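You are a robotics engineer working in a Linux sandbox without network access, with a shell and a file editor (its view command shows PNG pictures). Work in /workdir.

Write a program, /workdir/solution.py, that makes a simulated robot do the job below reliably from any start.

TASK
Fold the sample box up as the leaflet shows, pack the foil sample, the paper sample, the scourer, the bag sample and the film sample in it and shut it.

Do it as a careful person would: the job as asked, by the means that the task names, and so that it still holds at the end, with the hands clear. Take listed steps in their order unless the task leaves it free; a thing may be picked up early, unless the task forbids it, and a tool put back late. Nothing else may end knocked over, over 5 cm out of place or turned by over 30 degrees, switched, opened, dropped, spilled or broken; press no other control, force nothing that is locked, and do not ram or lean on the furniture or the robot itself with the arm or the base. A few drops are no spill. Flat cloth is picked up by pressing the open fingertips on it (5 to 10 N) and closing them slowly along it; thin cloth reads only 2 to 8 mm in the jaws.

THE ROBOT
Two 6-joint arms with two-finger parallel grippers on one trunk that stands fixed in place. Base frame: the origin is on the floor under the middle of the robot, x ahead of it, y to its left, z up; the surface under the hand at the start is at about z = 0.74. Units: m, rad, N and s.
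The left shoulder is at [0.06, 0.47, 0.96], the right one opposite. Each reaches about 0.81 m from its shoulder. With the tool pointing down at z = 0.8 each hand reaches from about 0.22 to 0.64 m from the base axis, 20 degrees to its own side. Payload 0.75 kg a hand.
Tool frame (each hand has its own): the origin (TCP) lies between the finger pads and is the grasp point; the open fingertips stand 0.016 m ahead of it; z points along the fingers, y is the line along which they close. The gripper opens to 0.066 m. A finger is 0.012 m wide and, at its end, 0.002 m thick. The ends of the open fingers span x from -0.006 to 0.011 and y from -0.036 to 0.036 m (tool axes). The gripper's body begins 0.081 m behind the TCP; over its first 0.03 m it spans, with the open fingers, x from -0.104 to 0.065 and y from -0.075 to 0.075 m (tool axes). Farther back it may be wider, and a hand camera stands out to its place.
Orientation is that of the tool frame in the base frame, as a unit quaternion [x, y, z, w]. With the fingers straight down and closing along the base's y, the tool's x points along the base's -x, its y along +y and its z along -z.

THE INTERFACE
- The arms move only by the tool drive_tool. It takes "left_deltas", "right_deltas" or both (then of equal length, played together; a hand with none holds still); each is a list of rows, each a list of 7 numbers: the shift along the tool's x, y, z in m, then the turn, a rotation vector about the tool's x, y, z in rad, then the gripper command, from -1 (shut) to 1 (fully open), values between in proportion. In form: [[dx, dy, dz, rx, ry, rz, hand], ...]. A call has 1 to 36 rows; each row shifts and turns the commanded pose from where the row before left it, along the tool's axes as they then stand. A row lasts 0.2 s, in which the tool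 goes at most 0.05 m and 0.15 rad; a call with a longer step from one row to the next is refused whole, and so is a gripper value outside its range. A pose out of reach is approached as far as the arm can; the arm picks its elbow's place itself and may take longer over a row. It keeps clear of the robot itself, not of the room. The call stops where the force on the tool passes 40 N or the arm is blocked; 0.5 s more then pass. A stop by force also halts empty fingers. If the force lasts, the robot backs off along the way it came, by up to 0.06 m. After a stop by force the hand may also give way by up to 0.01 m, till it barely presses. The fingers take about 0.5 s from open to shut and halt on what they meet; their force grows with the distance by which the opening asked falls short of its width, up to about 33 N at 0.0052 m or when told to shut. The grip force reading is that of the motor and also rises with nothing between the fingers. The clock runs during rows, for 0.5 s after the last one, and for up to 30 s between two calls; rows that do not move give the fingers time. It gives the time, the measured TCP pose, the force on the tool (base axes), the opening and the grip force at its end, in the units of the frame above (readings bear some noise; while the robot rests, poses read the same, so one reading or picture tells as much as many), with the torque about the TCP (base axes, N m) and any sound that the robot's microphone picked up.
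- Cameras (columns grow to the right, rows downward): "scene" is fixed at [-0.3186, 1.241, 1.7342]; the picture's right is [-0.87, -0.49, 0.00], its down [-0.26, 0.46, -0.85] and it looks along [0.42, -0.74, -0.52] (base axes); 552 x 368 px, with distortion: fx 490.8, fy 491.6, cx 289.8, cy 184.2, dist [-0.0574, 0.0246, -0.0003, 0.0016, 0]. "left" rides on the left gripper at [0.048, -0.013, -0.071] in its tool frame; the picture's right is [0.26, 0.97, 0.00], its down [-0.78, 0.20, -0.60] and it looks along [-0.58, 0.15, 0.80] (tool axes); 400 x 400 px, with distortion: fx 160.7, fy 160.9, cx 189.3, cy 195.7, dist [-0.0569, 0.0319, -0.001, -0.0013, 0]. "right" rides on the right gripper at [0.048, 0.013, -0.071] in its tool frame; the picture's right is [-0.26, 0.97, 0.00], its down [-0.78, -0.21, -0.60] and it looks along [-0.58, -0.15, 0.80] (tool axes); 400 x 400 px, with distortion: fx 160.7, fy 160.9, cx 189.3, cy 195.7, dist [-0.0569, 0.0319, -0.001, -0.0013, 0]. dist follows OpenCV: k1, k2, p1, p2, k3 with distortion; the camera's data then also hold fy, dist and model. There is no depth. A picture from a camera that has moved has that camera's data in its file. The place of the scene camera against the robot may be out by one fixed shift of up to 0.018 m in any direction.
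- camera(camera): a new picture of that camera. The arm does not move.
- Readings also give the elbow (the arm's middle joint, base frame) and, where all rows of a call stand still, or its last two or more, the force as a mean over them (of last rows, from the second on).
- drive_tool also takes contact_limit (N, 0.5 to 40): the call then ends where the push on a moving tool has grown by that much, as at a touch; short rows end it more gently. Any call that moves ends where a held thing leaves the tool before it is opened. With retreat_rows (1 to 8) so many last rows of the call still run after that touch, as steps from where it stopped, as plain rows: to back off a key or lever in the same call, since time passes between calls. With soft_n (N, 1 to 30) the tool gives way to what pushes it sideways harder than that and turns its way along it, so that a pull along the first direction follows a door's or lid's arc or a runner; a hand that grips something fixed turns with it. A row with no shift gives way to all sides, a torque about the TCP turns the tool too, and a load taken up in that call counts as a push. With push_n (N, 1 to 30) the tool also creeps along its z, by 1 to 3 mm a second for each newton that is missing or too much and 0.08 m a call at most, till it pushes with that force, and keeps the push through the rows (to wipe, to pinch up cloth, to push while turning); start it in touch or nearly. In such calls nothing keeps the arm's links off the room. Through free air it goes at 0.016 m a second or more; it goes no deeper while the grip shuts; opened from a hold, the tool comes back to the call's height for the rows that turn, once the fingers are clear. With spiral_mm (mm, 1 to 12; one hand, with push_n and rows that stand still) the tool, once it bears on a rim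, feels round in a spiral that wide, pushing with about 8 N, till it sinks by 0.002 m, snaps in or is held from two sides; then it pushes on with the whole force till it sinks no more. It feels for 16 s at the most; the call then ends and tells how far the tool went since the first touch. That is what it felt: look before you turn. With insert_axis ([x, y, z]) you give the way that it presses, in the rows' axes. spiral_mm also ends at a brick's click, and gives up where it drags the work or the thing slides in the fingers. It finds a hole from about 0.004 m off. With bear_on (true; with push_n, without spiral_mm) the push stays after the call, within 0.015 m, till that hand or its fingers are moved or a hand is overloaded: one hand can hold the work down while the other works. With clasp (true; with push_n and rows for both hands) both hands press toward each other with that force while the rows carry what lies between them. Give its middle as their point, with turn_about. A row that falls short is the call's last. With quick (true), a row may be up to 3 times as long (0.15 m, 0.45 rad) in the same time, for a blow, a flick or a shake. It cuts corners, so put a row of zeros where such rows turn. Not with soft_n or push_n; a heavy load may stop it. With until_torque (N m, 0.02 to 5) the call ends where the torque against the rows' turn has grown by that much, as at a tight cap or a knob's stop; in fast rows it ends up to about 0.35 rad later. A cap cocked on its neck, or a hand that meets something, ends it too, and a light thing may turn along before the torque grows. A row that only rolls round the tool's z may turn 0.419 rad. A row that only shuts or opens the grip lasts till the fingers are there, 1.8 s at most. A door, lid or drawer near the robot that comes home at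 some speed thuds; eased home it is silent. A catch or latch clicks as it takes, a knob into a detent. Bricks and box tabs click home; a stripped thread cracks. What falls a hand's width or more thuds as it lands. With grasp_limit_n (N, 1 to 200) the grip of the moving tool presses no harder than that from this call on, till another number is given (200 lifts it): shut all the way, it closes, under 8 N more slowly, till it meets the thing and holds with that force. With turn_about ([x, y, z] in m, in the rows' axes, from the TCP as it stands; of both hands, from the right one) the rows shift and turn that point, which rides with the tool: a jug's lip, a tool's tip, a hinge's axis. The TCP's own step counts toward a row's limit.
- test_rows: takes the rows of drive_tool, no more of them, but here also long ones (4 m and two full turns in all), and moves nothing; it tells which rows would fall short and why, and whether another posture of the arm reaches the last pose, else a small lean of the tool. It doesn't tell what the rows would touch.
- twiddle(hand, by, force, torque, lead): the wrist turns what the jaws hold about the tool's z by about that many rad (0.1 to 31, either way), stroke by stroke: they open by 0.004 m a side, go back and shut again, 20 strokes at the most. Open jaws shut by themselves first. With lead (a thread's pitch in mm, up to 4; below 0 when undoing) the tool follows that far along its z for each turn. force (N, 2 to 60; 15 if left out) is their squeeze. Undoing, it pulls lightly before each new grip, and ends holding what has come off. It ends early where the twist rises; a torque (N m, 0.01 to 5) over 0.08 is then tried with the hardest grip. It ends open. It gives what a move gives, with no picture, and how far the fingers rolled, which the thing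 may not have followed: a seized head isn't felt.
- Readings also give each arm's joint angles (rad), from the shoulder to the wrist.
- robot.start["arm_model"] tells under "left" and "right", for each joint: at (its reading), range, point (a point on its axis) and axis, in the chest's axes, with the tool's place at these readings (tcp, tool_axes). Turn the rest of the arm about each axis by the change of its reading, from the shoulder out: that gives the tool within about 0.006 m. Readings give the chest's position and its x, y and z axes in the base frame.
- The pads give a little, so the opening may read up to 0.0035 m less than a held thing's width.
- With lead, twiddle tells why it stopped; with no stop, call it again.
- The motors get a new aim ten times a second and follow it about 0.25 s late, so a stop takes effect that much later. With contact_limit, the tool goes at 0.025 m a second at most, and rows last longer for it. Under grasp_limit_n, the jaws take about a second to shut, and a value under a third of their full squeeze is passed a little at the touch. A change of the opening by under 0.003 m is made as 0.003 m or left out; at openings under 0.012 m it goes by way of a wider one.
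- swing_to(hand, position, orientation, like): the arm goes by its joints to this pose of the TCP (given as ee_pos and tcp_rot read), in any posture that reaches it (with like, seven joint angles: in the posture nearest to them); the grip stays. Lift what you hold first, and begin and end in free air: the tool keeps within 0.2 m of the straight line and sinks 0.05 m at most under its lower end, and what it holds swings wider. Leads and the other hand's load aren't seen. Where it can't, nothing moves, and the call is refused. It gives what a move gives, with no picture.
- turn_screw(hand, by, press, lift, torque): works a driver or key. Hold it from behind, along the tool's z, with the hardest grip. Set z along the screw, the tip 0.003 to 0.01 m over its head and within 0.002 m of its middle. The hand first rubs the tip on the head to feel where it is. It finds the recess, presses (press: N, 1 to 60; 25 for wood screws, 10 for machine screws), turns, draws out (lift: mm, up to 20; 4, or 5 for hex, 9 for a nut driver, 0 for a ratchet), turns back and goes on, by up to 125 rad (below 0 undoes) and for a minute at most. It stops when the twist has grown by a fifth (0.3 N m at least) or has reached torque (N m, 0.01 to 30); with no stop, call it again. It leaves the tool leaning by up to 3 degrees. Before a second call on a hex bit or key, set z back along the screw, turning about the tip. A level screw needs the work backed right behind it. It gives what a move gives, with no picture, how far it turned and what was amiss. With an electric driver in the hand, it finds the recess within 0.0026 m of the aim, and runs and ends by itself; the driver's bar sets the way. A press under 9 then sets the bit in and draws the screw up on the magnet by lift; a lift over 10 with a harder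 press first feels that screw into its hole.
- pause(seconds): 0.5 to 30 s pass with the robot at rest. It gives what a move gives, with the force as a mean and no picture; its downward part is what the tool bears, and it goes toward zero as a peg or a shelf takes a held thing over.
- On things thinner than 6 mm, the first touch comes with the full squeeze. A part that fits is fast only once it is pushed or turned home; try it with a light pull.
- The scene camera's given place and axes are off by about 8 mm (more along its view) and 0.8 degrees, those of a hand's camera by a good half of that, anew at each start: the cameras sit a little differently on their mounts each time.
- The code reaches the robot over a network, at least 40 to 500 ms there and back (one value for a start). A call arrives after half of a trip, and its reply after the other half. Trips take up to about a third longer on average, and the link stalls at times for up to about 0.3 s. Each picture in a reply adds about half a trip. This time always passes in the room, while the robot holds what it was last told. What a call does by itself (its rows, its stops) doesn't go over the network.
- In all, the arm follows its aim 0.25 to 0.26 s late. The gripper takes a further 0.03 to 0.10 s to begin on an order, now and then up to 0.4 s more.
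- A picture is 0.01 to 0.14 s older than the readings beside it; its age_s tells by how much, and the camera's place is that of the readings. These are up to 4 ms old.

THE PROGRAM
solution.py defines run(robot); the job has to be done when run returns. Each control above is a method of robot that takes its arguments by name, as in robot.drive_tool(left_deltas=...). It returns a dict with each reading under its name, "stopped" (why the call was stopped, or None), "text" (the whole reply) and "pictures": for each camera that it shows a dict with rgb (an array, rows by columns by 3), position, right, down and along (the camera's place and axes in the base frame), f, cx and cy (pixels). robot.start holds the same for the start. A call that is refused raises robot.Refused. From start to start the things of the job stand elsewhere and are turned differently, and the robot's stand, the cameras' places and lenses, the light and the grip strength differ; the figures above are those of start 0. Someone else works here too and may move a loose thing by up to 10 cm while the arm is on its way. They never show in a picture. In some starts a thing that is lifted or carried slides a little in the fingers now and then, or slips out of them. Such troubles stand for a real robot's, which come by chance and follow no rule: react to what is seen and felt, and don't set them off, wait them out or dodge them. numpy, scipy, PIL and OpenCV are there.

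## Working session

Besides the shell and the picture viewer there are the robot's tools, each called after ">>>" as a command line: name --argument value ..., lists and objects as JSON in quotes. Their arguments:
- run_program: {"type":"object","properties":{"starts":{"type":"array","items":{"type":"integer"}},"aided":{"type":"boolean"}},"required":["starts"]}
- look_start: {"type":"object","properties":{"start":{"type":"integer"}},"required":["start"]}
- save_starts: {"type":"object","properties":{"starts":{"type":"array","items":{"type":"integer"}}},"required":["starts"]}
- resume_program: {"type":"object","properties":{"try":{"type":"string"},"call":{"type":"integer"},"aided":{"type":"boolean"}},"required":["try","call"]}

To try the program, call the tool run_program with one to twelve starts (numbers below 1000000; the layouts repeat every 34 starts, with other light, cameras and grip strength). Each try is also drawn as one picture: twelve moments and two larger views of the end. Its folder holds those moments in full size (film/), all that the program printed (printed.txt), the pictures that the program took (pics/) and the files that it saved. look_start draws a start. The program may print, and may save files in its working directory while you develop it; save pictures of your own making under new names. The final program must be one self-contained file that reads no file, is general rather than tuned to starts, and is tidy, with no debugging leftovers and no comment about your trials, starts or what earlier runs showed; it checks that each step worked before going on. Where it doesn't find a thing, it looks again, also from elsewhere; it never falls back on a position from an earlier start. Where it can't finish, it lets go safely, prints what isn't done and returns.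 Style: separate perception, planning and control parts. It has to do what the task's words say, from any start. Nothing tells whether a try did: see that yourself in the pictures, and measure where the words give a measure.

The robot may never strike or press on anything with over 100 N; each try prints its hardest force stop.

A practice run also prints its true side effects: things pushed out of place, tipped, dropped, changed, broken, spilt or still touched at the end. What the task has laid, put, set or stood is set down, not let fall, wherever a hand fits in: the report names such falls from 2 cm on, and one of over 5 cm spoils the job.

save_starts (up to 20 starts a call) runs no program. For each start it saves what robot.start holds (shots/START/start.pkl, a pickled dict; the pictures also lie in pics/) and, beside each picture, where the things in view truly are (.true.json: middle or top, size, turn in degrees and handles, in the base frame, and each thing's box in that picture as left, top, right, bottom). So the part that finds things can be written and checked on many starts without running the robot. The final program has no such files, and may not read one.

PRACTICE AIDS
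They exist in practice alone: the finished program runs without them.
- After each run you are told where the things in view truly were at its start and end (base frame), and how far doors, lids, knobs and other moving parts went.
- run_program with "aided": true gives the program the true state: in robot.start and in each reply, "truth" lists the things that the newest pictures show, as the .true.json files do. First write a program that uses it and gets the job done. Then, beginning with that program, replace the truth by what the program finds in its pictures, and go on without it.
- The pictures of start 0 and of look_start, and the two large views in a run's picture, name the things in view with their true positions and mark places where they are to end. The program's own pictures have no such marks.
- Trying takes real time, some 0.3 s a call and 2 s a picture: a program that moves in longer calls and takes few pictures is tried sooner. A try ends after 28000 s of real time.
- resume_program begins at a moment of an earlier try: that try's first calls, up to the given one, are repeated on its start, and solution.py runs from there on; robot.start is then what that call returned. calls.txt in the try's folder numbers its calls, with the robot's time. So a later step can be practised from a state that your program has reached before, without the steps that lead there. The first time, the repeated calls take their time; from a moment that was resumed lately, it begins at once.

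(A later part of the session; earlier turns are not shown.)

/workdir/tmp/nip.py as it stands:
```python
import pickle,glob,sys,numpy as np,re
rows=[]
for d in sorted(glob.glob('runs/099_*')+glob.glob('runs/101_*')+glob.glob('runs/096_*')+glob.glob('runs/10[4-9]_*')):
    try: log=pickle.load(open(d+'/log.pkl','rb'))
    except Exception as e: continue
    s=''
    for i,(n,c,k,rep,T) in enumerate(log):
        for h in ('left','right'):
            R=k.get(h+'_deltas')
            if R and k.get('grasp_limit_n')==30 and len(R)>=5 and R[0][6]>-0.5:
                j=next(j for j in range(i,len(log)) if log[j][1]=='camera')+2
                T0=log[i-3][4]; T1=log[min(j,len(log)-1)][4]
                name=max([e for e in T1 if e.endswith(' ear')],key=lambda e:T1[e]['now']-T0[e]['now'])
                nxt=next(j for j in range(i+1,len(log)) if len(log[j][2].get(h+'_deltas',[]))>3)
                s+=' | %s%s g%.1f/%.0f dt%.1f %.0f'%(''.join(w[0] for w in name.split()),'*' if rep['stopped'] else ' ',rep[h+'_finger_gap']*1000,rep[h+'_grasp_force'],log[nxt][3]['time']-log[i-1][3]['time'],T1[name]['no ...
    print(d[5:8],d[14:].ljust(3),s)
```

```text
start 245: the program ran to its end; ended at 1000 s after 673 calls; force stops 0; side effects: none; picture: runs/104_start245/film.png
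truly, at the start (base frame, m): sample box middle [0.383, 0.061, 0.741], turned 167.0 degrees; foil sample middle [0.421, 0.372, 0.751], turned -85.0 degrees; sample box inside top [0.382, 0.06, 0.743], turned 167.0 degrees; paper sample middle [0.558, 0.312, 0.751], turned 82.0 degrees; scourer middle [0.537, -0.557, 0.751], turned -163.0 degrees; bag sample middle [0.354, -0.336, 0.753], turned 14.0 degrees; film sample middle [0.502, -0.405, 0.753], turned 7.0 degrees; sample box left lid wing middle [0.454, -0.193, 0.741], turned to 0.0 degrees (shut 90.0, open 0.0); sample box lid flap middle [0.307, -0.265, 0.741], turned to 0.0 degrees (shut 90.0, open 0.0); sample box right side middle [0.249, 0.092, 0.741], turned to 0.0 degrees (shut 90.0, open 0.0); sample box right back ear middle [0.224, -0.02, 0.741], turned to 0.0 degrees (shut 90.0, open 0.0); sample box back wall middle [0.356, -0.053, 0.741], turned to -0.0 degrees (shut 90.0, open 0.0); sample box lid middle [0.331, -0.161, 0.741], turned to 0.0 degrees (shut 90.0, open 0.0); sample box right front ear middle [0.275, 0.204, 0.741], turned to -0.0 degrees (shut 90.0, open 0.0); sample box front wall middle [0.409, 0.175, 0.741], turned to -0.0 degrees (shut 90.0, open 0.0); sample box left back ear middle [0.49, -0.081, 0.741], turned to 0.0 degrees (shut 90.0, open 0.0)
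truly, at the end (base frame, m): sample box middle [0.396, 0.029, 0.741], turned 179.0 degrees; foil sample middle [0.458, 0.017, 0.754], turned 89.0 degrees; sample box inside top [0.396, 0.028, 0.743], turned 179.0 degrees; paper sample middle [0.412, 0.015, 0.754], turned 90.0 degrees; sample box wall top middle [0.397, 0.115, 0.797], turned to 80.8 degrees (shut 90.0, open 0.0); sample box front wall middle [0.397, 0.119, 0.769], turned to 89.6 degrees (shut 90.0, open 0.0); sample box inner wall middle [0.397, 0.112, 0.771], turned to 99.6 degrees (shut 90.0, open 0.0); sample box back wall middle [0.395, -0.061, 0.769], turned to 87.8 degrees (shut 90.0, open 0.0); sample box right back ear middle [0.315, -0.056, 0.769], turned to 89.5 degrees (shut 90.0, open 0.0); sample box lid middle [0.396, 0.022, 0.795], turned to 93.4 degrees (shut 90.0, open 0.0); sample box left back ear middle [0.475, -0.057, 0.769], turned to 89.5 degrees (shut 90.0, open 0.0); sample box right side middle [0.287, 0.03, 0.769], turned to 89.8 degrees (shut 90.0, open 0.0); sample box right lid wing middle [0.291, 0.026, 0.773], turned to 89.7 degrees (shut 90.0, open 0.0); sample box left side middle [0.505, 0.028, 0.769], turned to 89.8 degrees (shut 90.0, open 0.0)
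truly, parts that move: sample box left lid wing turns from 90 (shut) to 0 (open) degrees: 0 at the start, 0 to 172 on the way, 88.1 at the end; sample box lid flap turns from 90 (shut) to 0 (open) degrees: 0 at the start, 0 to 110 on the way, 85.2 at the end; sample box right side turns from 90 (shut) to 0 (open) degrees: 0 at the start, 0 to 160 on the way, 89.8 at the end; sample box right back ear turns from 90 (shut) to 0 (open) degrees: 0 at the start, -74.2 to 172 on the way, 89.5 at the end; sample box back wall turns from 90 (shut) to 0 (open) degrees: -0 at the start, -0 to 90.6 on the way, 87.8 at the end; sample box lid turns from 90 (shut) to 0 (open) degrees: 0 at the start, -1.4 to 93.4 on the way, 93.4 at the end; sample box right front ear turns from 90 (shut) to 0 (open) degrees: -0 at the start, -74.3 to 172 on the way, 89.6 at the end; sample box front wall turns from 90 (shut) to 0 (open) degrees: -0 at the start, -0.1 to 90.5 on the way, 89.6 at the end

start 248: the program ran to its end; ended at 1082 s after 683 calls; force stops 0; side effects: none; picture: runs/104_start248/film.png
truly, at the start (base frame, m): sample box middle [0.441, 0.032, 0.741], turned -176.0 degrees; foil sample middle [0.368, 0.314, 0.751], turned 165.0 degrees; sample box inside top [0.441, 0.03, 0.743], turned -176.0 degrees; paper sample middle [0.55, 0.291, 0.751], turned -37.0 degrees; scourer middle [0.399, -0.509, 0.751], turned 163.0 degrees; bag sample middle [0.343, -0.37, 0.753], turned -2.0 degrees; film sample middle [0.518, -0.391, 0.753], turned 6.0 degrees; sample box lid flap middle [0.466, -0.302, 0.741], turned to 0.0 degrees (shut 90.0, open 0.0); sample box lid middle [0.458, -0.196, 0.741], turned to 0.0 degrees (shut 90.0, open 0.0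); sample box right lid wing middle [0.333, -0.208, 0.741], turned to 0.0 degrees (shut 90.0, open 0.0); sample box right front ear middle [0.296, 0.137, 0.741], turned to -0.0 degrees (shut 90.0, open 0.0); sample box right side middle [0.305, 0.022, 0.741], turned to 0.0 degrees (shut 90.0, open 0.0); sample box front wall middle [0.432, 0.149, 0.741], turned to -0.0 degrees (shut 90.0, open 0.0); sample box left lid wing middle [0.584, -0.19, 0.741], turned to 0.0 degrees (shut 90.0, open 0.0); sample box wall top middle [0.43, 0.179, 0.741], turned to -0.0 degrees (shut 90.0, open 0.0); sample box inner wall middle [0.428, 0.21, 0.741], turned to -0.0 degrees (shut 90.0, open 0.0)
truly, at the end (base frame, m): sample box middle [0.4, 0.024, 0.741], turned 180.0 degrees; foil sample middle [0.46, 0.023, 0.754], turned -90.0 degrees; sample box inside top [0.4, 0.022, 0.743], turned 180.0 degrees; paper sample middle [0.414, 0.021, 0.754], turned 91.0 degrees; sample box wall top middle [0.4, 0.11, 0.797], turned to 79.4 degrees (shut 90.0, open 0.0); sample box inner wall middle [0.4, 0.107, 0.771], turned to 100.8 degrees (shut 90.0, open 0.0); sample box back wall middle [0.4, -0.066, 0.769], turned to 87.7 degrees (shut 90.0, open 0.0); sample box right back ear middle [0.32, -0.062, 0.769], turned to 89.5 degrees (shut 90.0, open 0.0); sample box left back ear middle [0.48, -0.062, 0.769], turned to 89.5 degrees (shut 90.0, open 0.0); sample box lid middle [0.4, 0.017, 0.796], turned to 92.9 degrees (shut 90.0, open 0.0); sample box right lid wing middle [0.295, 0.02, 0.774], turned to 89.4 degrees (shut 90.0, open 0.0); sample box right side middle [0.291, 0.024, 0.769], turned to 89.4 degrees (shut 90.0, open 0.0); sample box left side middle [0.509, 0.024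, 0.769], turned to 90.1 degrees (shut 90.0, open 0.0)
truly, parts that move: sample box lid flap turns from 90 (shut) to 0 (open) degrees: 0 at the start, 0 to 109.5 on the way, 85.7 at the end; sample box lid turns from 90 (shut) to 0 (open) degrees: 0 at the start, -1.5 to 92.9 on the way, 92.9 at the end; sample box right lid wing turns from 90 (shut) to 0 (open) degrees: 0 at the start, 0 to 171.9 on the way, 89.4 at the end; sample box right front ear turns from 90 (shut) to 0 (open) degrees: -0 at the start, -74.5 to 172 on the way, 89.6 at the end; sample box right side turns from 90 (shut) to 0 (open) degrees: 0 at the start, 0 to 160 on the way, 89.4 at the end; sample box front wall turns from 90 (shut) to 0 (open) degrees: -0 at the start, -0.1 to 90.6 on the way, 89.7 at the end; sample box left lid wing turns from 90 (shut) to 0 (open) degrees: 0 at the start, 0 to 172 on the way, 88.4 at the end; sample box wall top turns from 90 (shut) to 0 (open) degrees: -0 at the start, -0.6 to 82.5 on the way, 79.4 at the end

start 250: the program ran to its end; ended at 1271 s after 748 calls; force stops 3, the hardest at 40 N; side effects: none; picture: runs/104_start250/film.png
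truly, at the start (base frame, m): sample box middle [0.381, 0.021, 0.741], turned 178.0 degrees; foil sample middle [0.408, 0.361, 0.751], turned -145.0 degrees; sample box inside top [0.381, 0.02, 0.743], turned 178.0 degrees; paper sample middle [0.596, 0.328, 0.751], turned -147.0 degrees; scourer middle [0.441, -0.547, 0.751], turned -35.0 degrees; bag sample middle [0.327, -0.404, 0.753], turned -16.0 degrees; film sample middle [0.508, -0.361, 0.753], turned 31.0 degrees; sample box front wall middle [0.384, 0.138, 0.741], turned to -0.0 degrees (shut 90.0, open 0.0); sample box wall top middle [0.385, 0.169, 0.741], turned to -0.0 degrees (shut 90.0, open 0.0); sample box right side middle [0.245, 0.025, 0.741], turned to 0.0 degrees (shut 90.0, open 0.0); sample box right front ear middle [0.248, 0.14, 0.741], turned to -0.0 degrees (shut 90.0, open 0.0); sample box inner wall middle [0.386, 0.199, 0.741], turned to -0.0 degrees (shut 90.0, open 0.0); sample box lid flap middle [0.372, -0.314, 0.741], turned to 0.0 degrees (shut 90.0, open 0.0); sample box lid middle [0.375, -0.207, 0.741], turned to 0.0 degrees (shut 90.0, open 0.0); sample box back wall middle [0.378, -0.095, 0.741], turned to -0.0 degrees (shut 90.0, open 0.0); sample box left side middle [0.518, 0.018, 0.741], turned to 0.0 degrees (shut 90.0, open 0.0)
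truly, at the end (base frame, m): sample box middle [0.391, 0.031, 0.741], turned 179.0 degrees; foil sample middle [0.453, 0.021, 0.754], turned -92.0 degrees; sample box inside top [0.391, 0.029, 0.743], turned 179.0 degrees; paper sample middle [0.409, 0.019, 0.754], turned 90.0 degrees; sample box wall top middle [0.393, 0.117, 0.797], turned to 81.1 degrees (shut 90.0, open 0.0); sample box front wall middle [0.393, 0.12, 0.769], turned to 89.6 degrees (shut 90.0, open 0.0); sample box inner wall middle [0.393, 0.113, 0.771], turned to 99.3 degrees (shut 90.0, open 0.0); sample box back wall middle [0.389, -0.06, 0.769], turned to 87.7 degrees (shut 90.0, open 0.0); sample box right back ear middle [0.309, -0.054, 0.769], turned to 89.7 degrees (shut 90.0, open 0.0); sample box lid middle [0.391, 0.024, 0.795], turned to 92.9 degrees (shut 90.0, open 0.0); sample box left back ear middle [0.469, -0.057, 0.769], turned to 89.5 degrees (shut 90.0, open 0.0); sample box right lid wing middle [0.286, 0.029, 0.774], turned to 89.3 degrees (shut 90.0, open 0.0); sample box right side middle [0.282, 0.033, 0.769], turned to 89.4 degrees (shut 90.0, open 0.0); sample box left lid wing middle [0.496, 0.025, 0.774], turned to 89.0 degrees (shut 90.0, open 0.0); sample box left side middle [0.5, 0.028, 0.769], turned to 90.2 degrees (shut 90.0, open 0.0)
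truly, parts that move: sample box front wall turns from 90 (shut) to 0 (open) degrees: -0 at the start, -0.1 to 90.5 on the way, 89.6 at the end; sample box wall top turns from 90 (shut) to 0 (open) degrees: -0 at the start, -0 to 81.9 on the way, 81.1 at the end; sample box right side turns from 90 (shut) to 0 (open) degrees: 0 at the start, 0 to 160.5 on the way, 89.4 at the end; sample box right front ear turns from 90 (shut) to 0 (open) degrees: -0 at the start, -74.6 to 172 on the way, 89.6 at the end; sample box inner wall turns from 90 (shut) to 0 (open) degrees: -0 at the start, -0.1 to 134.2 on the way, 99.3 at the end; sample box lid flap turns from 90 (shut) to 0 (open) degrees: 0 at the start, 0 to 111.1 on the way, 85.6 at the end; sample box lid turns from 90 (shut) to 0 (open) degrees: 0 at the start, -1.3 to 92.9 on the way, 92.9 at the end; sample box back wall turns from 90 (shut) to 0 (open) degrees: -0 at the start, -0.1 to 90.5 on the way, 87.7 at the end
Backing off: stopped in row 2 (right hand): the force on the tool passed its limit at 40 N (the readings are from after the stop); the commanded pose is now the measured one
Backing off: stopped in row 3 (left hand): the force on the tool passed its limit at 40 N (the readings are from after the stop); the commanded pose is now the measured one
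Backing off: stopped in row 3 (left hand): the force on the tool passed its limit at 40 N (the readings are from after the stop); the commanded pose is now the measured one

start 251: the program ran to its end; ended at 1092 s after 726 calls; force stops 0; side effects: none; picture: runs/104_start251/film.png
truly, at the start (base frame, m): sample box middle [0.394, 0.005, 0.741], turned 151.0 degrees; foil sample middle [0.402, 0.365, 0.751], turned -87.0 degrees; sample box inside top [0.393, 0.004, 0.743], turned 151.0 degrees; paper sample middle [0.552, 0.275, 0.751], turned -108.0 degrees; scourer middle [0.613, -0.445, 0.751], turned -124.0 degrees; bag sample middle [0.413, -0.34, 0.753], turned 40.0 degrees; film sample middle [0.568, -0.33, 0.753], turned 22.0 degrees; sample box right side middle [0.275, 0.072, 0.741], turned to 0.0 degrees (shut 90.0, open 0.0); sample box lid middle [0.283, -0.194, 0.741], turned to -0.0 degrees (shut 90.0, open 0.0); sample box back wall middle [0.337, -0.097, 0.741], turned to -0.0 degrees (shut 90.0, open 0.0); sample box right front ear middle [0.33, 0.172, 0.741], turned to -0.0 degrees (shut 90.0, open 0.0); sample box right back ear middle [0.219, -0.029, 0.741], turned to 0.0 degrees (shut 90.0, open 0.0); sample box left lid wing middle [0.392, -0.258, 0.741], turned to 0.0 degrees (shut 90.0, open 0.0); sample box right lid wing middle [0.172, -0.136, 0.741], turned to 0.0 degrees (shut 90.0, open 0.0); sample box left back ear middle [0.458, -0.161, 0.741], turned to 0.0 degrees (shut 90.0, open 0.0); sample box lid flap middle [0.232, -0.288, 0.741], turned to 0.0 degrees (shut 90.0, open 0.0)
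truly, at the end (base frame, m): sample box middle [0.393, 0.03, 0.741], turned 180.0 degrees; foil sample middle [0.454, 0.022, 0.754], turned -90.0 degrees; sample box inside top [0.393, 0.028, 0.743], turned 180.0 degrees; paper sample middle [0.41, 0.016, 0.754], turned -90.0 degrees; sample box wall top middle [0.393, 0.116, 0.797], turned to 79.6 degrees (shut 90.0, open 0.0); sample box front wall middle [0.393, 0.119, 0.769], turned to 89.6 degrees (shut 90.0, open 0.0); sample box inner wall middle [0.393, 0.112, 0.771], turned to 100.4 degrees (shut 90.0, open 0.0); sample box lid flap middle [0.393, 0.109, 0.772], turned to 88.2 degrees (shut 90.0, open 0.0); sample box back wall middle [0.393, -0.06, 0.769], turned to 89.6 degrees (shut 90.0, open 0.0); sample box right back ear middle [0.313, -0.053, 0.769], turned to 95.7 degrees (shut 90.0, open 0.0); sample box lid middle [0.393, 0.024, 0.796], turned to 91.0 degrees (shut 90.0, open 0.0); sample box left back ear middle [0.473, -0.056, 0.769], turned to 89.6 degrees (shut 90.0, open 0.0); sample box right lid wing middle [0.288, 0.028, 0.774], turned to 88.9 degrees (shut 90.0, open 0.0); sample box right side middle [0.284, 0.03, 0.769], turned to 89.4 degrees (shut 90.0, open 0.0); sample box left lid wing middle [0.498, 0.027, 0.774], turned to 88.9 degrees (shut 90.0, open 0.0); sample box left side middle [0.502, 0.03, 0.769], turned to 89.3 degrees (shut 90.0, open 0.0)
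truly, parts that move: sample box right side turns from 90 (shut) to 0 (open) degrees: 0 at the start, 0 to 160.2 on the way, 89.4 at the end; sample box lid turns from 90 (shut) to 0 (open) degrees: -0 at the start, -1.4 to 91 on the way, 91 at the end; sample box back wall turns from 90 (shut) to 0 (open) degrees: -0 at the start, -0.1 to 90.6 on the way, 89.6 at the end; sample box right front ear turns from 90 (shut) to 0 (open) degrees: -0 at the start, -72.8 to 172 on the way, 89.6 at the end; sample box right back ear turns from 90 (shut) to 0 (open) degrees: 0 at the start, -72.7 to 172 on the way, 95.7 at the end; sample box left lid wing turns from 90 (shut) to 0 (open) degrees: 0 at the start, 0 to 172 on the way, 88.9 at the end; sample box right lid wing turns from 90 (shut) to 0 (open) degrees: 0 at the start, 0 to 172 on the way, 88.9 at the end; sample box left back ear turns from 90 (shut) to 0 (open) degrees: 0 at the start, -57 to 172 on the way, 89.6 at the end

start 253: the program ran to its end; ended at 1546 s after 775 calls; force stops 0; side effects: none; picture: runs/104_start253/film.png
truly, at the start (base frame, m): sample box middle [0.39, -0.017, 0.741], turned -172.0 degrees; foil sample middle [0.363, 0.282, 0.751], turned 112.0 degrees; sample box inside top [0.39, -0.018, 0.743], turned -172.0 degrees; paper sample middle [0.535, 0.269, 0.751], turned -98.0 degrees; scourer middle [0.428, -0.535, 0.751], turned -169.0 degrees; bag sample middle [0.275, -0.499, 0.753], turned 28.0 degrees; film sample middle [0.598, -0.445, 0.753], turned 9.0 degrees; sample box front wall middle [0.372, 0.099, 0.741], turned to -0.0 degrees (shut 90.0, open 0.0); sample box wall top middle [0.368, 0.129, 0.741], turned to -0.0 degrees (shut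 90.0, open 0.0); sample box right side middle [0.254, -0.037, 0.741], turned to 0.0 degrees (shut 90.0, open 0.0); sample box right front ear middle [0.238, 0.077, 0.741], turned to -0.0 degrees (shut 90.0, open 0.0); sample box inner wall middle [0.363, 0.159, 0.741], turned to -0.0 degrees (shut 90.0, open 0.0); sample box back wall middle [0.407, -0.132, 0.741], turned to -0.0 degrees (shut 90.0, open 0.0); sample box left side middle [0.525, 0.004, 0.741], turned to 0.0 degrees (shut 90.0, open 0.0); sample box left front ear middle [0.508, 0.117, 0.741], turned to -0.0 degrees (shut 90.0, open 0.0); sample box right back ear middle [0.272, -0.151, 0.741], turned to 0.0 degrees (shut 90.0, open 0.0)
truly, at the end (base frame, m): sample box middle [0.392, 0.031, 0.741], turned 179.0 degrees; foil sample middle [0.455, 0.019, 0.754], turned 89.0 degrees; sample box inside top [0.392, 0.03, 0.743], turned 179.0 degrees; paper sample middle [0.409, 0.017, 0.754], turned -90.0 degrees; sample box wall top middle [0.393, 0.117, 0.797], turned to 80.7 degrees (shut 90.0, open 0.0); sample box front wall middle [0.393, 0.121, 0.769], turned to 89.6 degrees (shut 90.0, open 0.0); sample box inner wall middle [0.393, 0.114, 0.771], turned to 99.7 degrees (shut 90.0, open 0.0); sample box lid flap middle [0.393, 0.11, 0.772], turned to 85.7 degrees (shut 90.0, open 0.0); sample box back wall middle [0.392, -0.059, 0.769], turned to 87.7 degrees (shut 90.0, open 0.0); sample box right back ear middle [0.312, -0.054, 0.769], turned to 89.5 degrees (shut 90.0, open 0.0); sample box lid middle [0.392, 0.024, 0.796], turned to 92.8 degrees (shut 90.0, open 0.0); sample box left back ear middle [0.471, -0.055, 0.768], turned to 89.5 degrees (shut 90.0, open 0.0); sample box right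 lid wing middle [0.288, 0.028, 0.774], turned to 90.0 degrees (shut 90.0, open 0.0); sample box right side middle [0.283, 0.032, 0.769], turned to 89.4 degrees (shut 90.0, open 0.0); guide bar middle [0.539, 0.569, 0.751], turned 0.0 degrees; sample box left side middle [0.501, 0.03, 0.769], turned to 91.3 degrees (shut 90.0, open 0.0)
truly, parts that move: sample box front wall turns from 90 (shut) to 0 (open) degrees: -0 at the start, -0.1 to 90.6 on the way, 89.6 at the end; sample box wall top turns from 90 (shut) to 0 (open) degrees: -0 at the start, -1.8 to 82.5 on the way, 80.7 at the end; sample box right side turns from 90 (shut) to 0 (open) degrees: 0 at the start, 0 to 160.6 on the way, 89.4 at the end; sample box right front ear turns from 90 (shut) to 0 (open) degrees: -0 at the start, -75.7 to 172 on the way, 89.6 at the end; sample box inner wall turns from 90 (shut) to 0 (open) degrees: -0 at the start, -0.1 to 128.9 on the way, 99.7 at the end; sample box back wall turns from 90 (shut) to 0 (open) degrees: -0 at the start, -0 to 90.5 on the way, 87.7 at the end; sample box left side turns from 90 (shut) to 0 (open) degrees: 0 at the start, 0 to 158.6 on the way, 91.3 at the end; sample box left front ear turns from 90 (shut) to 0 (open) degrees: -0 at the start, -68.3 to 172 on the way, 89.6 at the end

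start 256: the program ran to its end; ended at 1101 s after 681 calls; force stops 0; side effects: none; picture: runs/104_start256/film.png
truly, at the start (base frame, m): sample box middle [0.4, 0.028, 0.741], turned -172.0 degrees; foil sample middle [0.333, 0.429, 0.751], turned 132.0 degrees; sample box inside top [0.4, 0.027, 0.743], turned -172.0 degrees; paper sample middle [0.471, 0.324, 0.751], turned 123.0 degrees; scourer middle [0.42, -0.413, 0.751], turned -25.0 degrees; bag sample middle [0.271, -0.337, 0.753], turned 35.0 degrees; film sample middle [0.577, -0.333, 0.753], turned 19.0 degrees; sample box front wall middle [0.385, 0.144, 0.741], turned to -0.0 degrees (shut 90.0, open 0.0); sample box right side middle [0.265, 0.01, 0.741], turned to 0.0 degrees (shut 90.0, open 0.0); sample box right front ear middle [0.25, 0.124, 0.741], turned to -0.0 degrees (shut 90.0, open 0.0); sample box wall top middle [0.38, 0.175, 0.741], turned to -0.0 degrees (shut 90.0, open 0.0); sample box inner wall middle [0.376, 0.205, 0.741], turned to -0.0 degrees (shut 90.0, open 0.0); sample box right back ear middle [0.28, -0.104, 0.741], turned to 0.0 degrees (shut 90.0, open 0.0); sample box right lid wing middle [0.306, -0.218, 0.741], turned to 0.0 degrees (shut 90.0, open 0.0); sample box back wall middle [0.416, -0.087, 0.741], turned to -0.0 degrees (shut 90.0, open 0.0); sample box lid middle [0.43, -0.198, 0.741], turned to 0.0 degrees (shut 90.0, open 0.0)
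truly, at the end (base frame, m): sample box middle [0.386, 0.03, 0.741], turned 179.0 degrees; foil sample middle [0.45, 0.019, 0.754], turned -91.0 degrees; sample box inside top [0.386, 0.028, 0.743], turned 179.0 degrees; paper sample middle [0.403, 0.014, 0.754], turned 89.0 degrees; sample box wall top middle [0.387, 0.115, 0.797], turned to 80.8 degrees (shut 90.0, open 0.0); sample box front wall middle [0.387, 0.119, 0.769], turned to 89.6 degrees (shut 90.0, open 0.0); sample box inner wall middle [0.387, 0.112, 0.771], turned to 99.5 degrees (shut 90.0, open 0.0); sample box back wall middle [0.385, -0.061, 0.769], turned to 87.7 degrees (shut 90.0, open 0.0); sample box right back ear middle [0.305, -0.056, 0.769], turned to 89.5 degrees (shut 90.0, open 0.0); sample box lid middle [0.386, 0.022, 0.796], turned to 92.9 degrees (shut 90.0, open 0.0); sample box left back ear middle [0.465, -0.057, 0.769], turned to 89.5 degrees (shut 90.0, open 0.0); sample box right lid wing middle [0.281, 0.027, 0.774], turned to 88.1 degrees (shut 90.0, open 0.0); sample box right side middle [0.277, 0.031, 0.769], turned to 89.4 degrees (shut 90.0, open 0.0); sample box left side middle [0.495, 0.029, 0.769], turned to 90.4 degrees (shut 90.0, open 0.0); guide bar middle [0.539, 0.669, 0.751], turned 0.0 degrees
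truly, parts that move: sample box front wall turns from 90 (shut) to 0 (open) degrees: -0 at the start, -0.1 to 90.5 on the way, 89.6 at the end; sample box right side turns from 90 (shut) to 0 (open) degrees: 0 at the start, 0 to 160.8 on the way, 89.4 at the end; sample box right front ear turns from 90 (shut) to 0 (open) degrees: -0 at the start, -76.1 to 172 on the way, 89.6 at the end; sample box wall top turns from 90 (shut) to 0 (open) degrees: -0 at the start, -0 to 83.3 on the way, 80.8 at the end; sample box inner wall turns from 90 (shut) to 0 (open) degrees: -0 at the start, -0.1 to 131.7 on the way, 99.5 at the end; sample box right back ear turns from 90 (shut) to 0 (open) degrees: 0 at the start, -76 to 172 on the way, 89.5 at the end; sample box right lid wing turns from 90 (shut) to 0 (open) degrees: 0 at the start, 0 to 169.9 on the way, 88.1 at the end; sample box back wall turns from 90 (shut) to 0 (open) degrees: -0 at the start, -0.1 to 90.5 on the way, 87.7 at the end

start 257: the program ran to its end; ended at 1239 s after 710 calls; force stops 0; side effects: none; picture: runs/104_start257/film.png
truly, at the start (base frame, m): sample box middle [0.33, 0.053, 0.741], turned 173.0 degrees; foil sample middle [0.294, 0.39, 0.751], turned 173.0 degrees; sample box inside top [0.329, 0.051, 0.743], turned 173.0 degrees; paper sample middle [0.535, 0.342, 0.751], turned -151.0 degrees; scourer middle [0.41, -0.475, 0.751], turned -20.0 degrees; bag sample middle [0.282, -0.367, 0.753], turned 16.0 degrees; film sample middle [0.502, -0.351, 0.753], turned 12.0 degrees; sample box lid middle [0.301, -0.174, 0.741], turned to 0.0 degrees (shut 90.0, open 0.0); sample box back wall middle [0.315, -0.063, 0.741], turned to -0.0 degrees (shut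 90.0, open 0.0); sample box right side middle [0.194, 0.07, 0.741], turned to 0.0 degrees (shut 90.0, open 0.0); sample box right lid wing middle [0.175, -0.161, 0.741], turned to 0.0 degrees (shut 90.0, open 0.0); sample box right back ear middle [0.18, -0.044, 0.741], turned to 0.0 degrees (shut 90.0, open 0.0); sample box front wall middle [0.344, 0.168, 0.741], turned to -0.0 degrees (shut 90.0, open 0.0); sample box right front ear middle [0.209, 0.184, 0.741], turned to -0.0 degrees (shut 90.0, open 0.0); sample box wall top middle [0.348, 0.199, 0.741], turned to -0.0 degrees (shut 90.0, open 0.0); sample box lid flap middle [0.287, -0.28, 0.741], turned to 0.0 degrees (shut 90.0, open 0.0)
truly, at the end (base frame, m): sample box middle [0.383, 0.034, 0.741], turned -180.0 degrees; foil sample middle [0.447, 0.021, 0.754], turned -90.0 degrees; sample box inside top [0.383, 0.033, 0.743], turned -180.0 degrees; paper sample middle [0.402, 0.024, 0.754], turned -90.0 degrees; sample box wall top middle [0.383, 0.12, 0.797], turned to 82.5 degrees (shut 90.0, open 0.0); sample box inner wall middle [0.383, 0.117, 0.77], turned to 97.9 degrees (shut 90.0, open 0.0); sample box back wall middle [0.384, -0.056, 0.769], turned to 87.8 degrees (shut 90.0, open 0.0); sample box right back ear middle [0.304, -0.052, 0.769], turned to 89.5 degrees (shut 90.0, open 0.0); sample box lid middle [0.383, 0.027, 0.795], turned to 93.4 degrees (shut 90.0, open 0.0); sample box left back ear middle [0.463, -0.051, 0.769], turned to 89.5 degrees (shut 90.0, open 0.0); sample box right side middle [0.274, 0.034, 0.769], turned to 89.8 degrees (shut 90.0, open 0.0); sample box right lid wing middle [0.278, 0.03, 0.773], turned to 88.8 degrees (shut 90.0, open 0.0); sample box left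 lid wing middle [0.488, 0.031, 0.773], turned to 89.3 degrees (shut 90.0, open 0.0); sample box left side middle [0.492, 0.035, 0.769], turned to 90.5 degrees (shut 90.0, open 0.0); guide bar middle [0.539, 0.669, 0.751], turned 0.0 degrees
truly, parts that move: sample box lid turns from 90 (shut) to 0 (open) degrees: 0 at the start, -1.2 to 93.4 on the way, 93.4 at the end; sample box back wall turns from 90 (shut) to 0 (open) degrees: -0 at the start, -0.1 to 90.5 on the way, 87.8 at the end; sample box right side turns from 90 (shut) to 0 (open) degrees: 0 at the start, 0 to 159.9 on the way, 89.8 at the end; sample box right lid wing turns from 90 (shut) to 0 (open) degrees: 0 at the start, 0 to 172 on the way, 88.8 at the end; sample box right back ear turns from 90 (shut) to 0 (open) degrees: 0 at the start, -70.9 to 172 on the way, 89.5 at the end; sample box front wall turns from 90 (shut) to 0 (open) degrees: -0 at the start, -0.1 to 90.6 on the way, 89.6 at the end; sample box right front ear turns from 90 (shut) to 0 (open) degrees: -0 at the start, -70.9 to 172 on the way, 89.6 at the end; sample box wall top turns from 90 (shut) to 0 (open) degrees: -0 at the start, -0.3 to 83.3 on the way, 82.5 at the end

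start 260: the program ran to its end; ended at 918 s after 629 calls; force stops 0; side effects: none; picture: runs/104_start260/film.png
truly, at the start (base frame, m): sample box middle [0.37, 0.008, 0.741], turned 178.0 degrees; foil sample middle [0.371, 0.319, 0.751], turned 147.0 degrees; sample box inside top [0.37, 0.007, 0.743], turned 178.0 degrees; paper sample middle [0.676, 0.366, 0.751], turned 180.0 degrees; scourer middle [0.333, -0.501, 0.751], turned 41.0 degrees; bag sample middle [0.32, -0.415, 0.753], turned 2.0 degrees; film sample middle [0.554, -0.4, 0.753], turned 21.0 degrees; sample box front wall middle [0.373, 0.125, 0.741], turned to -0.0 degrees (shut 90.0, open 0.0); sample box wall top middle [0.374, 0.156, 0.741], turned to -0.0 degrees (shut 90.0, open 0.0); sample box right side middle [0.233, 0.012, 0.741], turned to 0.0 degrees (shut 90.0, open 0.0); sample box inner wall middle [0.375, 0.186, 0.741], turned to -0.0 degrees (shut 90.0, open 0.0); sample box right front ear middle [0.237, 0.127, 0.741], turned to -0.0 degrees (shut 90.0, open 0.0); sample box left side middle [0.507, 0.004, 0.741], turned to 0.0 degrees (shut 90.0, open 0.0); sample box back wall middle [0.367, -0.108, 0.741], turned to -0.0 degrees (shut 90.0, open 0.0); sample box left front ear middle [0.51, 0.119, 0.741], turned to -0.0 degrees (shut 90.0, open 0.0); sample box right back ear middle [0.23, -0.103, 0.741], turned to 0.0 degrees (shut 90.0, open 0.0)
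truly, at the end (base frame, m): sample box middle [0.391, 0.028, 0.741], turned 180.0 degrees; foil sample middle [0.454, 0.018, 0.754], turned -90.0 degrees; sample box inside top [0.391, 0.026, 0.743], turned 180.0 degrees; paper sample middle [0.409, 0.021, 0.754], turned 90.0 degrees; film sample middle [0.325, 0.021, 0.756], turned -91.0 degrees; sample box wall top middle [0.392, 0.114, 0.797], turned to 82.4 degrees (shut 90.0, open 0.0); sample box front wall middle [0.392, 0.117, 0.769], turned to 89.6 degrees (shut 90.0, open 0.0); sample box lid flap middle [0.392, 0.106, 0.771], turned to 85.6 degrees (shut 90.0, open 0.0); sample box back wall middle [0.391, -0.063, 0.769], turned to 87.7 degrees (shut 90.0, open 0.0); sample box right back ear middle [0.311, -0.058, 0.769], turned to 89.6 degrees (shut 90.0, open 0.0); sample box lid middle [0.391, 0.02, 0.795], turned to 92.9 degrees (shut 90.0, open 0.0); sample box left back ear middle [0.471, -0.059, 0.769], turned to 89.6 degrees (shut 90.0, open 0.0); sample box right lid wing middle [0.287, 0.024, 0.774], turned to 89.1 degrees (shut 90.0, open 0.0); sample box right side middle [0.282, 0.028, 0.769], turned to 89.4 degrees (shut 90.0, open 0.0); sample box left lid wing middle [0.496, 0.023, 0.774], turned to 88.6 degrees (shut 90.0, open 0.0); sample box left side middle [0.501, 0.027, 0.769], turned to 89.4 degrees (shut 90.0, open 0.0)
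truly, parts that move: sample box front wall turns from 90 (shut) to 0 (open) degrees: -0 at the start, -0.1 to 90.5 on the way, 89.6 at the end; sample box wall top turns from 90 (shut) to 0 (open) degrees: -0 at the start, -0.6 to 85 on the way, 82.4 at the end; sample box right side turns from 90 (shut) to 0 (open) degrees: 0 at the start, 0 to 160.2 on the way, 89.4 at the end; sample box inner wall turns from 90 (shut) to 0 (open) degrees: -0 at the start, -0.1 to 130.9 on the way, 98 at the end; sample box right front ear turns from 90 (shut) to 0 (open) degrees: -0 at the start, -75 to 172 on the way, 89.6 at the end; sample box left side turns from 90 (shut) to 0 (open) degrees: 0 at the start, 0 to 154 on the way, 89.4 at the end; sample box back wall turns from 90 (shut) to 0 (open) degrees: -0 at the start, -0 to 90.5 on the way, 87.7 at the end; sample box left front ear turns from 90 (shut) to 0 (open) degrees: -0 at the start, -52.9 to 172 on the way, 89.6 at the end

start 263: the program ran to its end; ended at 1315 s after 728 calls; force stops 0; side effects: none; picture: runs/104_start263/film.png
truly, at the start (base frame, m): sample box middle [0.354, -0.045, 0.741], turned -176.0 degrees; foil sample middle [0.313, 0.244, 0.751], turned -39.0 degrees; sample box inside top [0.354, -0.047, 0.743], turned -176.0 degrees; paper sample middle [0.626, 0.21, 0.751], turned 166.0 degrees; scourer middle [0.403, -0.563, 0.751], turned -173.0 degrees; bag sample middle [0.319, -0.44, 0.753], turned 1.0 degrees; film sample middle [0.515, -0.451, 0.753], turned 7.0 degrees; sample box lid middle [0.368, -0.273, 0.741], turned to 0.0 degrees (shut 90.0, open 0.0); sample box lid flap middle [0.374, -0.38, 0.741], turned to 0.0 degrees (shut 90.0,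 open 0.0); sample box right lid wing middle [0.242, -0.284, 0.741], turned to 0.0 degrees (shut 90.0, open 0.0); sample box right side middle [0.217, -0.054, 0.741], turned to 0.0 degrees (shut 90.0, open 0.0); sample box front wall middle [0.347, 0.071, 0.741], turned to -0.0 degrees (shut 90.0, open 0.0); sample box back wall middle [0.361, -0.162, 0.741], turned to -0.0 degrees (shut 90.0, open 0.0); sample box right front ear middle [0.21, 0.061, 0.741], turned to -0.0 degrees (shut 90.0, open 0.0); sample box left lid wing middle [0.494, -0.269, 0.741], turned to 0.0 degrees (shut 90.0, open 0.0); sample box wall top middle [0.345, 0.102, 0.741], turned to -0.0 degrees (shut 90.0, open 0.0)
truly, at the end (base frame, m): sample box middle [0.392, 0.03, 0.741], turned 179.0 degrees; foil sample middle [0.456, 0.015, 0.754], turned 89.0 degrees; sample box inside top [0.392, 0.028, 0.743], turned 179.0 degrees; paper sample middle [0.409, 0.017, 0.754], turned 90.0 degrees; sample box wall top middle [0.393, 0.116, 0.797], turned to 76.5 degrees (shut 90.0, open 0.0); sample box front wall middle [0.393, 0.119, 0.769], turned to 89.7 degrees (shut 90.0, open 0.0); sample box inner wall middle [0.393, 0.113, 0.771], turned to 103.7 degrees (shut 90.0, open 0.0); sample box back wall middle [0.39, -0.06, 0.769], turned to 87.7 degrees (shut 90.0, open 0.0); sample box right back ear middle [0.311, -0.055, 0.769], turned to 89.5 degrees (shut 90.0, open 0.0); sample box lid middle [0.392, 0.023, 0.796], turned to 92.7 degrees (shut 90.0, open 0.0); sample box left back ear middle [0.47, -0.057, 0.769], turned to 89.5 degrees (shut 90.0, open 0.0); sample box right lid wing middle [0.287, 0.028, 0.774], turned to 88.2 degrees (shut 90.0, open 0.0); sample box right side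 middle [0.283, 0.032, 0.769], turned to 89.9 degrees (shut 90.0, open 0.0); sample box left lid wing middle [0.496, 0.024, 0.774], turned to 89.4 degrees (shut 90.0, open 0.0); sample box left side middle [0.5, 0.028, 0.769], turned to 90.9 degrees (shut 90.0, open 0.0); guide bar middle [0.539, 0.619, 0.751], turned 0.0 degrees
truly, parts that move: sample box lid turns from 90 (shut) to 0 (open) degrees: 0 at the start, -1.4 to 92.7 on the way, 92.7 at the end; sample box lid flap turns from 90 (shut) to 0 (open) degrees: 0 at the start, 0 to 111.2 on the way, 85.9 at the end; sample box right lid wing turns from 90 (shut) to 0 (open) degrees: 0 at the start, 0 to 169.6 on the way, 88.2 at the end; sample box right side turns from 90 (shut) to 0 (open) degrees: 0 at the start, 0 to 160.8 on the way, 89.9 at the end; sample box front wall turns from 90 (shut) to 0 (open) degrees: -0 at the start, -0.1 to 90.6 on the way, 89.7 at the end; sample box back wall turns from 90 (shut) to 0 (open) degrees: -0 at the start, -0.1 to 90.5 on the way, 87.7 at the end; sample box right front ear turns from 90 (shut) to 0 (open) degrees: -0 at the start, -75 to 172 on the way, 89.6 at the end; sample box left lid wing turns from 90 (shut) to 0 (open) degrees: 0 at the start, 0 to 172 on the way, 89.4 at the end
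```

```bash
cd /workdir && sed -n '/^1 #/,/^3 #/p;/^14 #/,$p' runs/104_start241/out.txt | cut -c1-200; echo; sed -n '/^9 #/,/^12 #/p' runs/104_start250/out.txt | cut -c1-140; grep -n "40 N" runs/104_start250/out.txt | cut -c1-80; python3 tmp/nip.py | tail -12
```

```text
1 #42 t54 find the samples
   sc[10  6  0] ba[ 11   0 184] fi[ 10   5 181] fo[-2  3  1] pa[-20  17 183]
2 #53 t69 clear a space to work in
  #68 pick_up foil sample  g33.0
3 #78 t108 place the blank for its far side
14 #557 t824 place the box for packing
  #564 t832 [420.2, 21.5, -3.4] e(2 7 0.6) a0.98 ~wt=90/80 ~iw=90/99
  #576 t851 [389.3, 34.0, -0.5] e(2 7 0.5) a0.97 ~wt=90/78 ~iw=90/101
15 #576 t851 pack the foil sample
  #585 pick_up foil sample  g33.3
16 #595 t883 pack the paper sample
  #606 pick_up paper sample  g33.3
17 #616 t923 pack the scourer
  #626 pick_up scourer  g41.2
18 #636 t958 pack the bag sample
FAILED it did not take
end #715 t1055 fw=90 wt=78 iw=101 bw=16 ld=-2 f=52 fs=89 ffe=90 fbe=88 fw=89 ns=89 nfe=90 nbe=88 nw=88

9 #294 t469 raise the front wall
  #314 t501 [418.8, 23.4, -3.3] e(4 3 0.7) a0.99 iw=15/14
  #327 t526 [419.9, 22.3, -3.7] e(4 4 1.3) a0.97 iw=60/57
  #337 t543 [420.3, 22.4, -4.1] e(4 4 0.9) a0.96 fw=21/20 iw=59/58
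10 #337 t543 roll the inner wall over and latch it
  #347 STOP stopped in row 3 (left hand): the held thing left the tool; the commanded pose is now the measured one
  #361 STOP stopped in row 2 (right hand): the force on the tool passed its limit at 40 N (the readings are from after the stop); the comman
 ! Backing off: stopped in row 2 (right hand): the force on the tool passed its limit at 40 N (the readings are from after the stop); the co
  #376 t607 [424.8, 8.2, -3.4] e(4 -3 0.6) a0.86 fw=48/52 ~wt=0/38 iw=85/75 ~nfe=92/87
  #381 t615 [424.7, 7.6, -3.8] e(4 -3 0.2) a0.89 ~wt=0/38 ~iw=85/75 ~nfe=92/87
  #392 t632 [419.8, 38.1, -3.4] e(4 5 0.6) a0.89 ~fw=48/41 ~wt=0/37 ~iw=85/75 ~nfe=92/86
  #403 STOP stopped in row 3 (left hand): the force on the tool passed its limit at 40 N (the readings are from after the stop); the command
 ! Backing off: stopped in row 3 (left hand): the force on the tool passed its limit at 40 N (the readings are from after the stop); the com
  #418 t674 [420.1, 33.2, -3.9] e(3 1 1.1) a0.99 fw=53/52 ~wt=0/36 iw=110/74
  #428 STOP stopped in row 3 (left hand): the force on the tool passed its limit at 40 N (the readings are from after the stop); the command
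 ! Backing off: stopped in row 3 (left hand): the force on the tool passed its limit at 40 N (the readings are from after the stop); the com
  #443 t714 [421.2, 32.6, -4.7] e(3 2 1.3) a0.98 fw=53/52 ~wt=0/36 iw=110/74
  #454 STOP stopped in row 3 (left hand): the held thing left the tool; the commanded pose is now the measured one
  #469 heard: click, click
  #475 latch_front_wall 
  #480 t777 [421.6, 26.3, -5.0] e(2 3 1.0) a0.98 fw=85/90 ~wt=90/82 ~iw=90/97
11 #480 t777 place the box for its lid
  #484 t781 [421.7, 26.6, -4.9] e(2 4 1.1) a0.99 ~wt=90/82 ~iw=90/97
12 #484 t781 crease the lid's wings and flap
39:  #361 STOP stopped in row 2 (right hand): the force on the tool passed its l
40: ! Backing off: stopped in row 2 (right hand): the force on the tool passed i
44:  #403 STOP stopped in row 3 (left hand): the force on the tool passed its li
45: ! Backing off: stopped in row 3 (left hand): the force on the tool passed it
47:  #428 STOP stopped in row 3 (left hand): the force on the tool passed its li
48: ! Backing off: stopped in row 3 (left hand): the force on the tool passed it
104 239  | lfe  g8.8/5 dt3.3 89 | lbe  g8.8/4 dt3.4 89 | rfe  g8.4/7 dt3.5 90 | rbe  g8.0/30 dt3.7 89
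104 241  | lfe* g8.4/7 dt6.0 97 | lbe  g8.4/6 dt3.4 89 | rfe  g7.8/19 dt3.4 89 | rbe  g8.4/9 dt3.4 89
104 243  | lfe  g7.9/13 dt3.5 90 | lbe  g8.4/8 dt3.4 89 | rfe  g8.4/9 dt3.4 89 | rbe  g7.9/20 dt3.5 90
104 245  | lfe  g8.3/7 dt3.3 88 | lbe  g8.3/5 dt3.6 90 | rfe  g8.3/11 dt3.3 89 | rbe* g8.0/18 dt6.4 98
104 248  | lfe* g7.9/3 dt5.9 98 | lbe  g8.6/11 dt4.0 91 | rfe  g8.3/8 dt4.1 91 | rbe  g8.3/8 dt4.0 89
104 250  | lfe  g12.1/0 dt4.4 90 | lbe  g8.4/12 dt3.7 89 | rfe  g8.1/9 dt4.3 93 | rbe  g8.4/9 dt3.8 90
104 251  | lfe* g11.7/1 dt6.6 98 | lbe  g8.4/11 dt3.9 89 | rfe  g8.9/7 dt4.0 92 | rbe* g8.5/12 dt5.8 97
104 253  | lfe* g8.7/2 dt8.9 100 | lbe  g8.1/28 dt4.8 93 | rfe  g8.1/12 dt5.0 94 | rbe  g8.1/6 dt5.0 94
104 256  | lfe* g8.0/20 dt6.8 98 | lbe  g8.4/3 dt4.1 92 | rfe  g8.0/19 dt3.6 90 | rbe  g8.7/5 dt3.6 90
104 257  | lfe* g8.1/10 dt7.1 99 | lbe  g8.7/6 dt4.3 92 | rfe  g8.4/8 dt3.9 90 | rbe  g8.4/8 dt4.4 90
104 260  | lfe  g8.6/3 dt3.8 92 | lbe  g8.3/4 dt3.3 90 | rfe  g8.6/10 dt3.4 88 | rbe  g8.0/30 dt3.3 89
104 263  | lfe  g8.7/6 dt4.1 90 | lbe  g8.4/3 dt4.4 91 | rfe  g8.4/9 dt4.0 91 | rbe  g8.4/4 dt3.9 90
```

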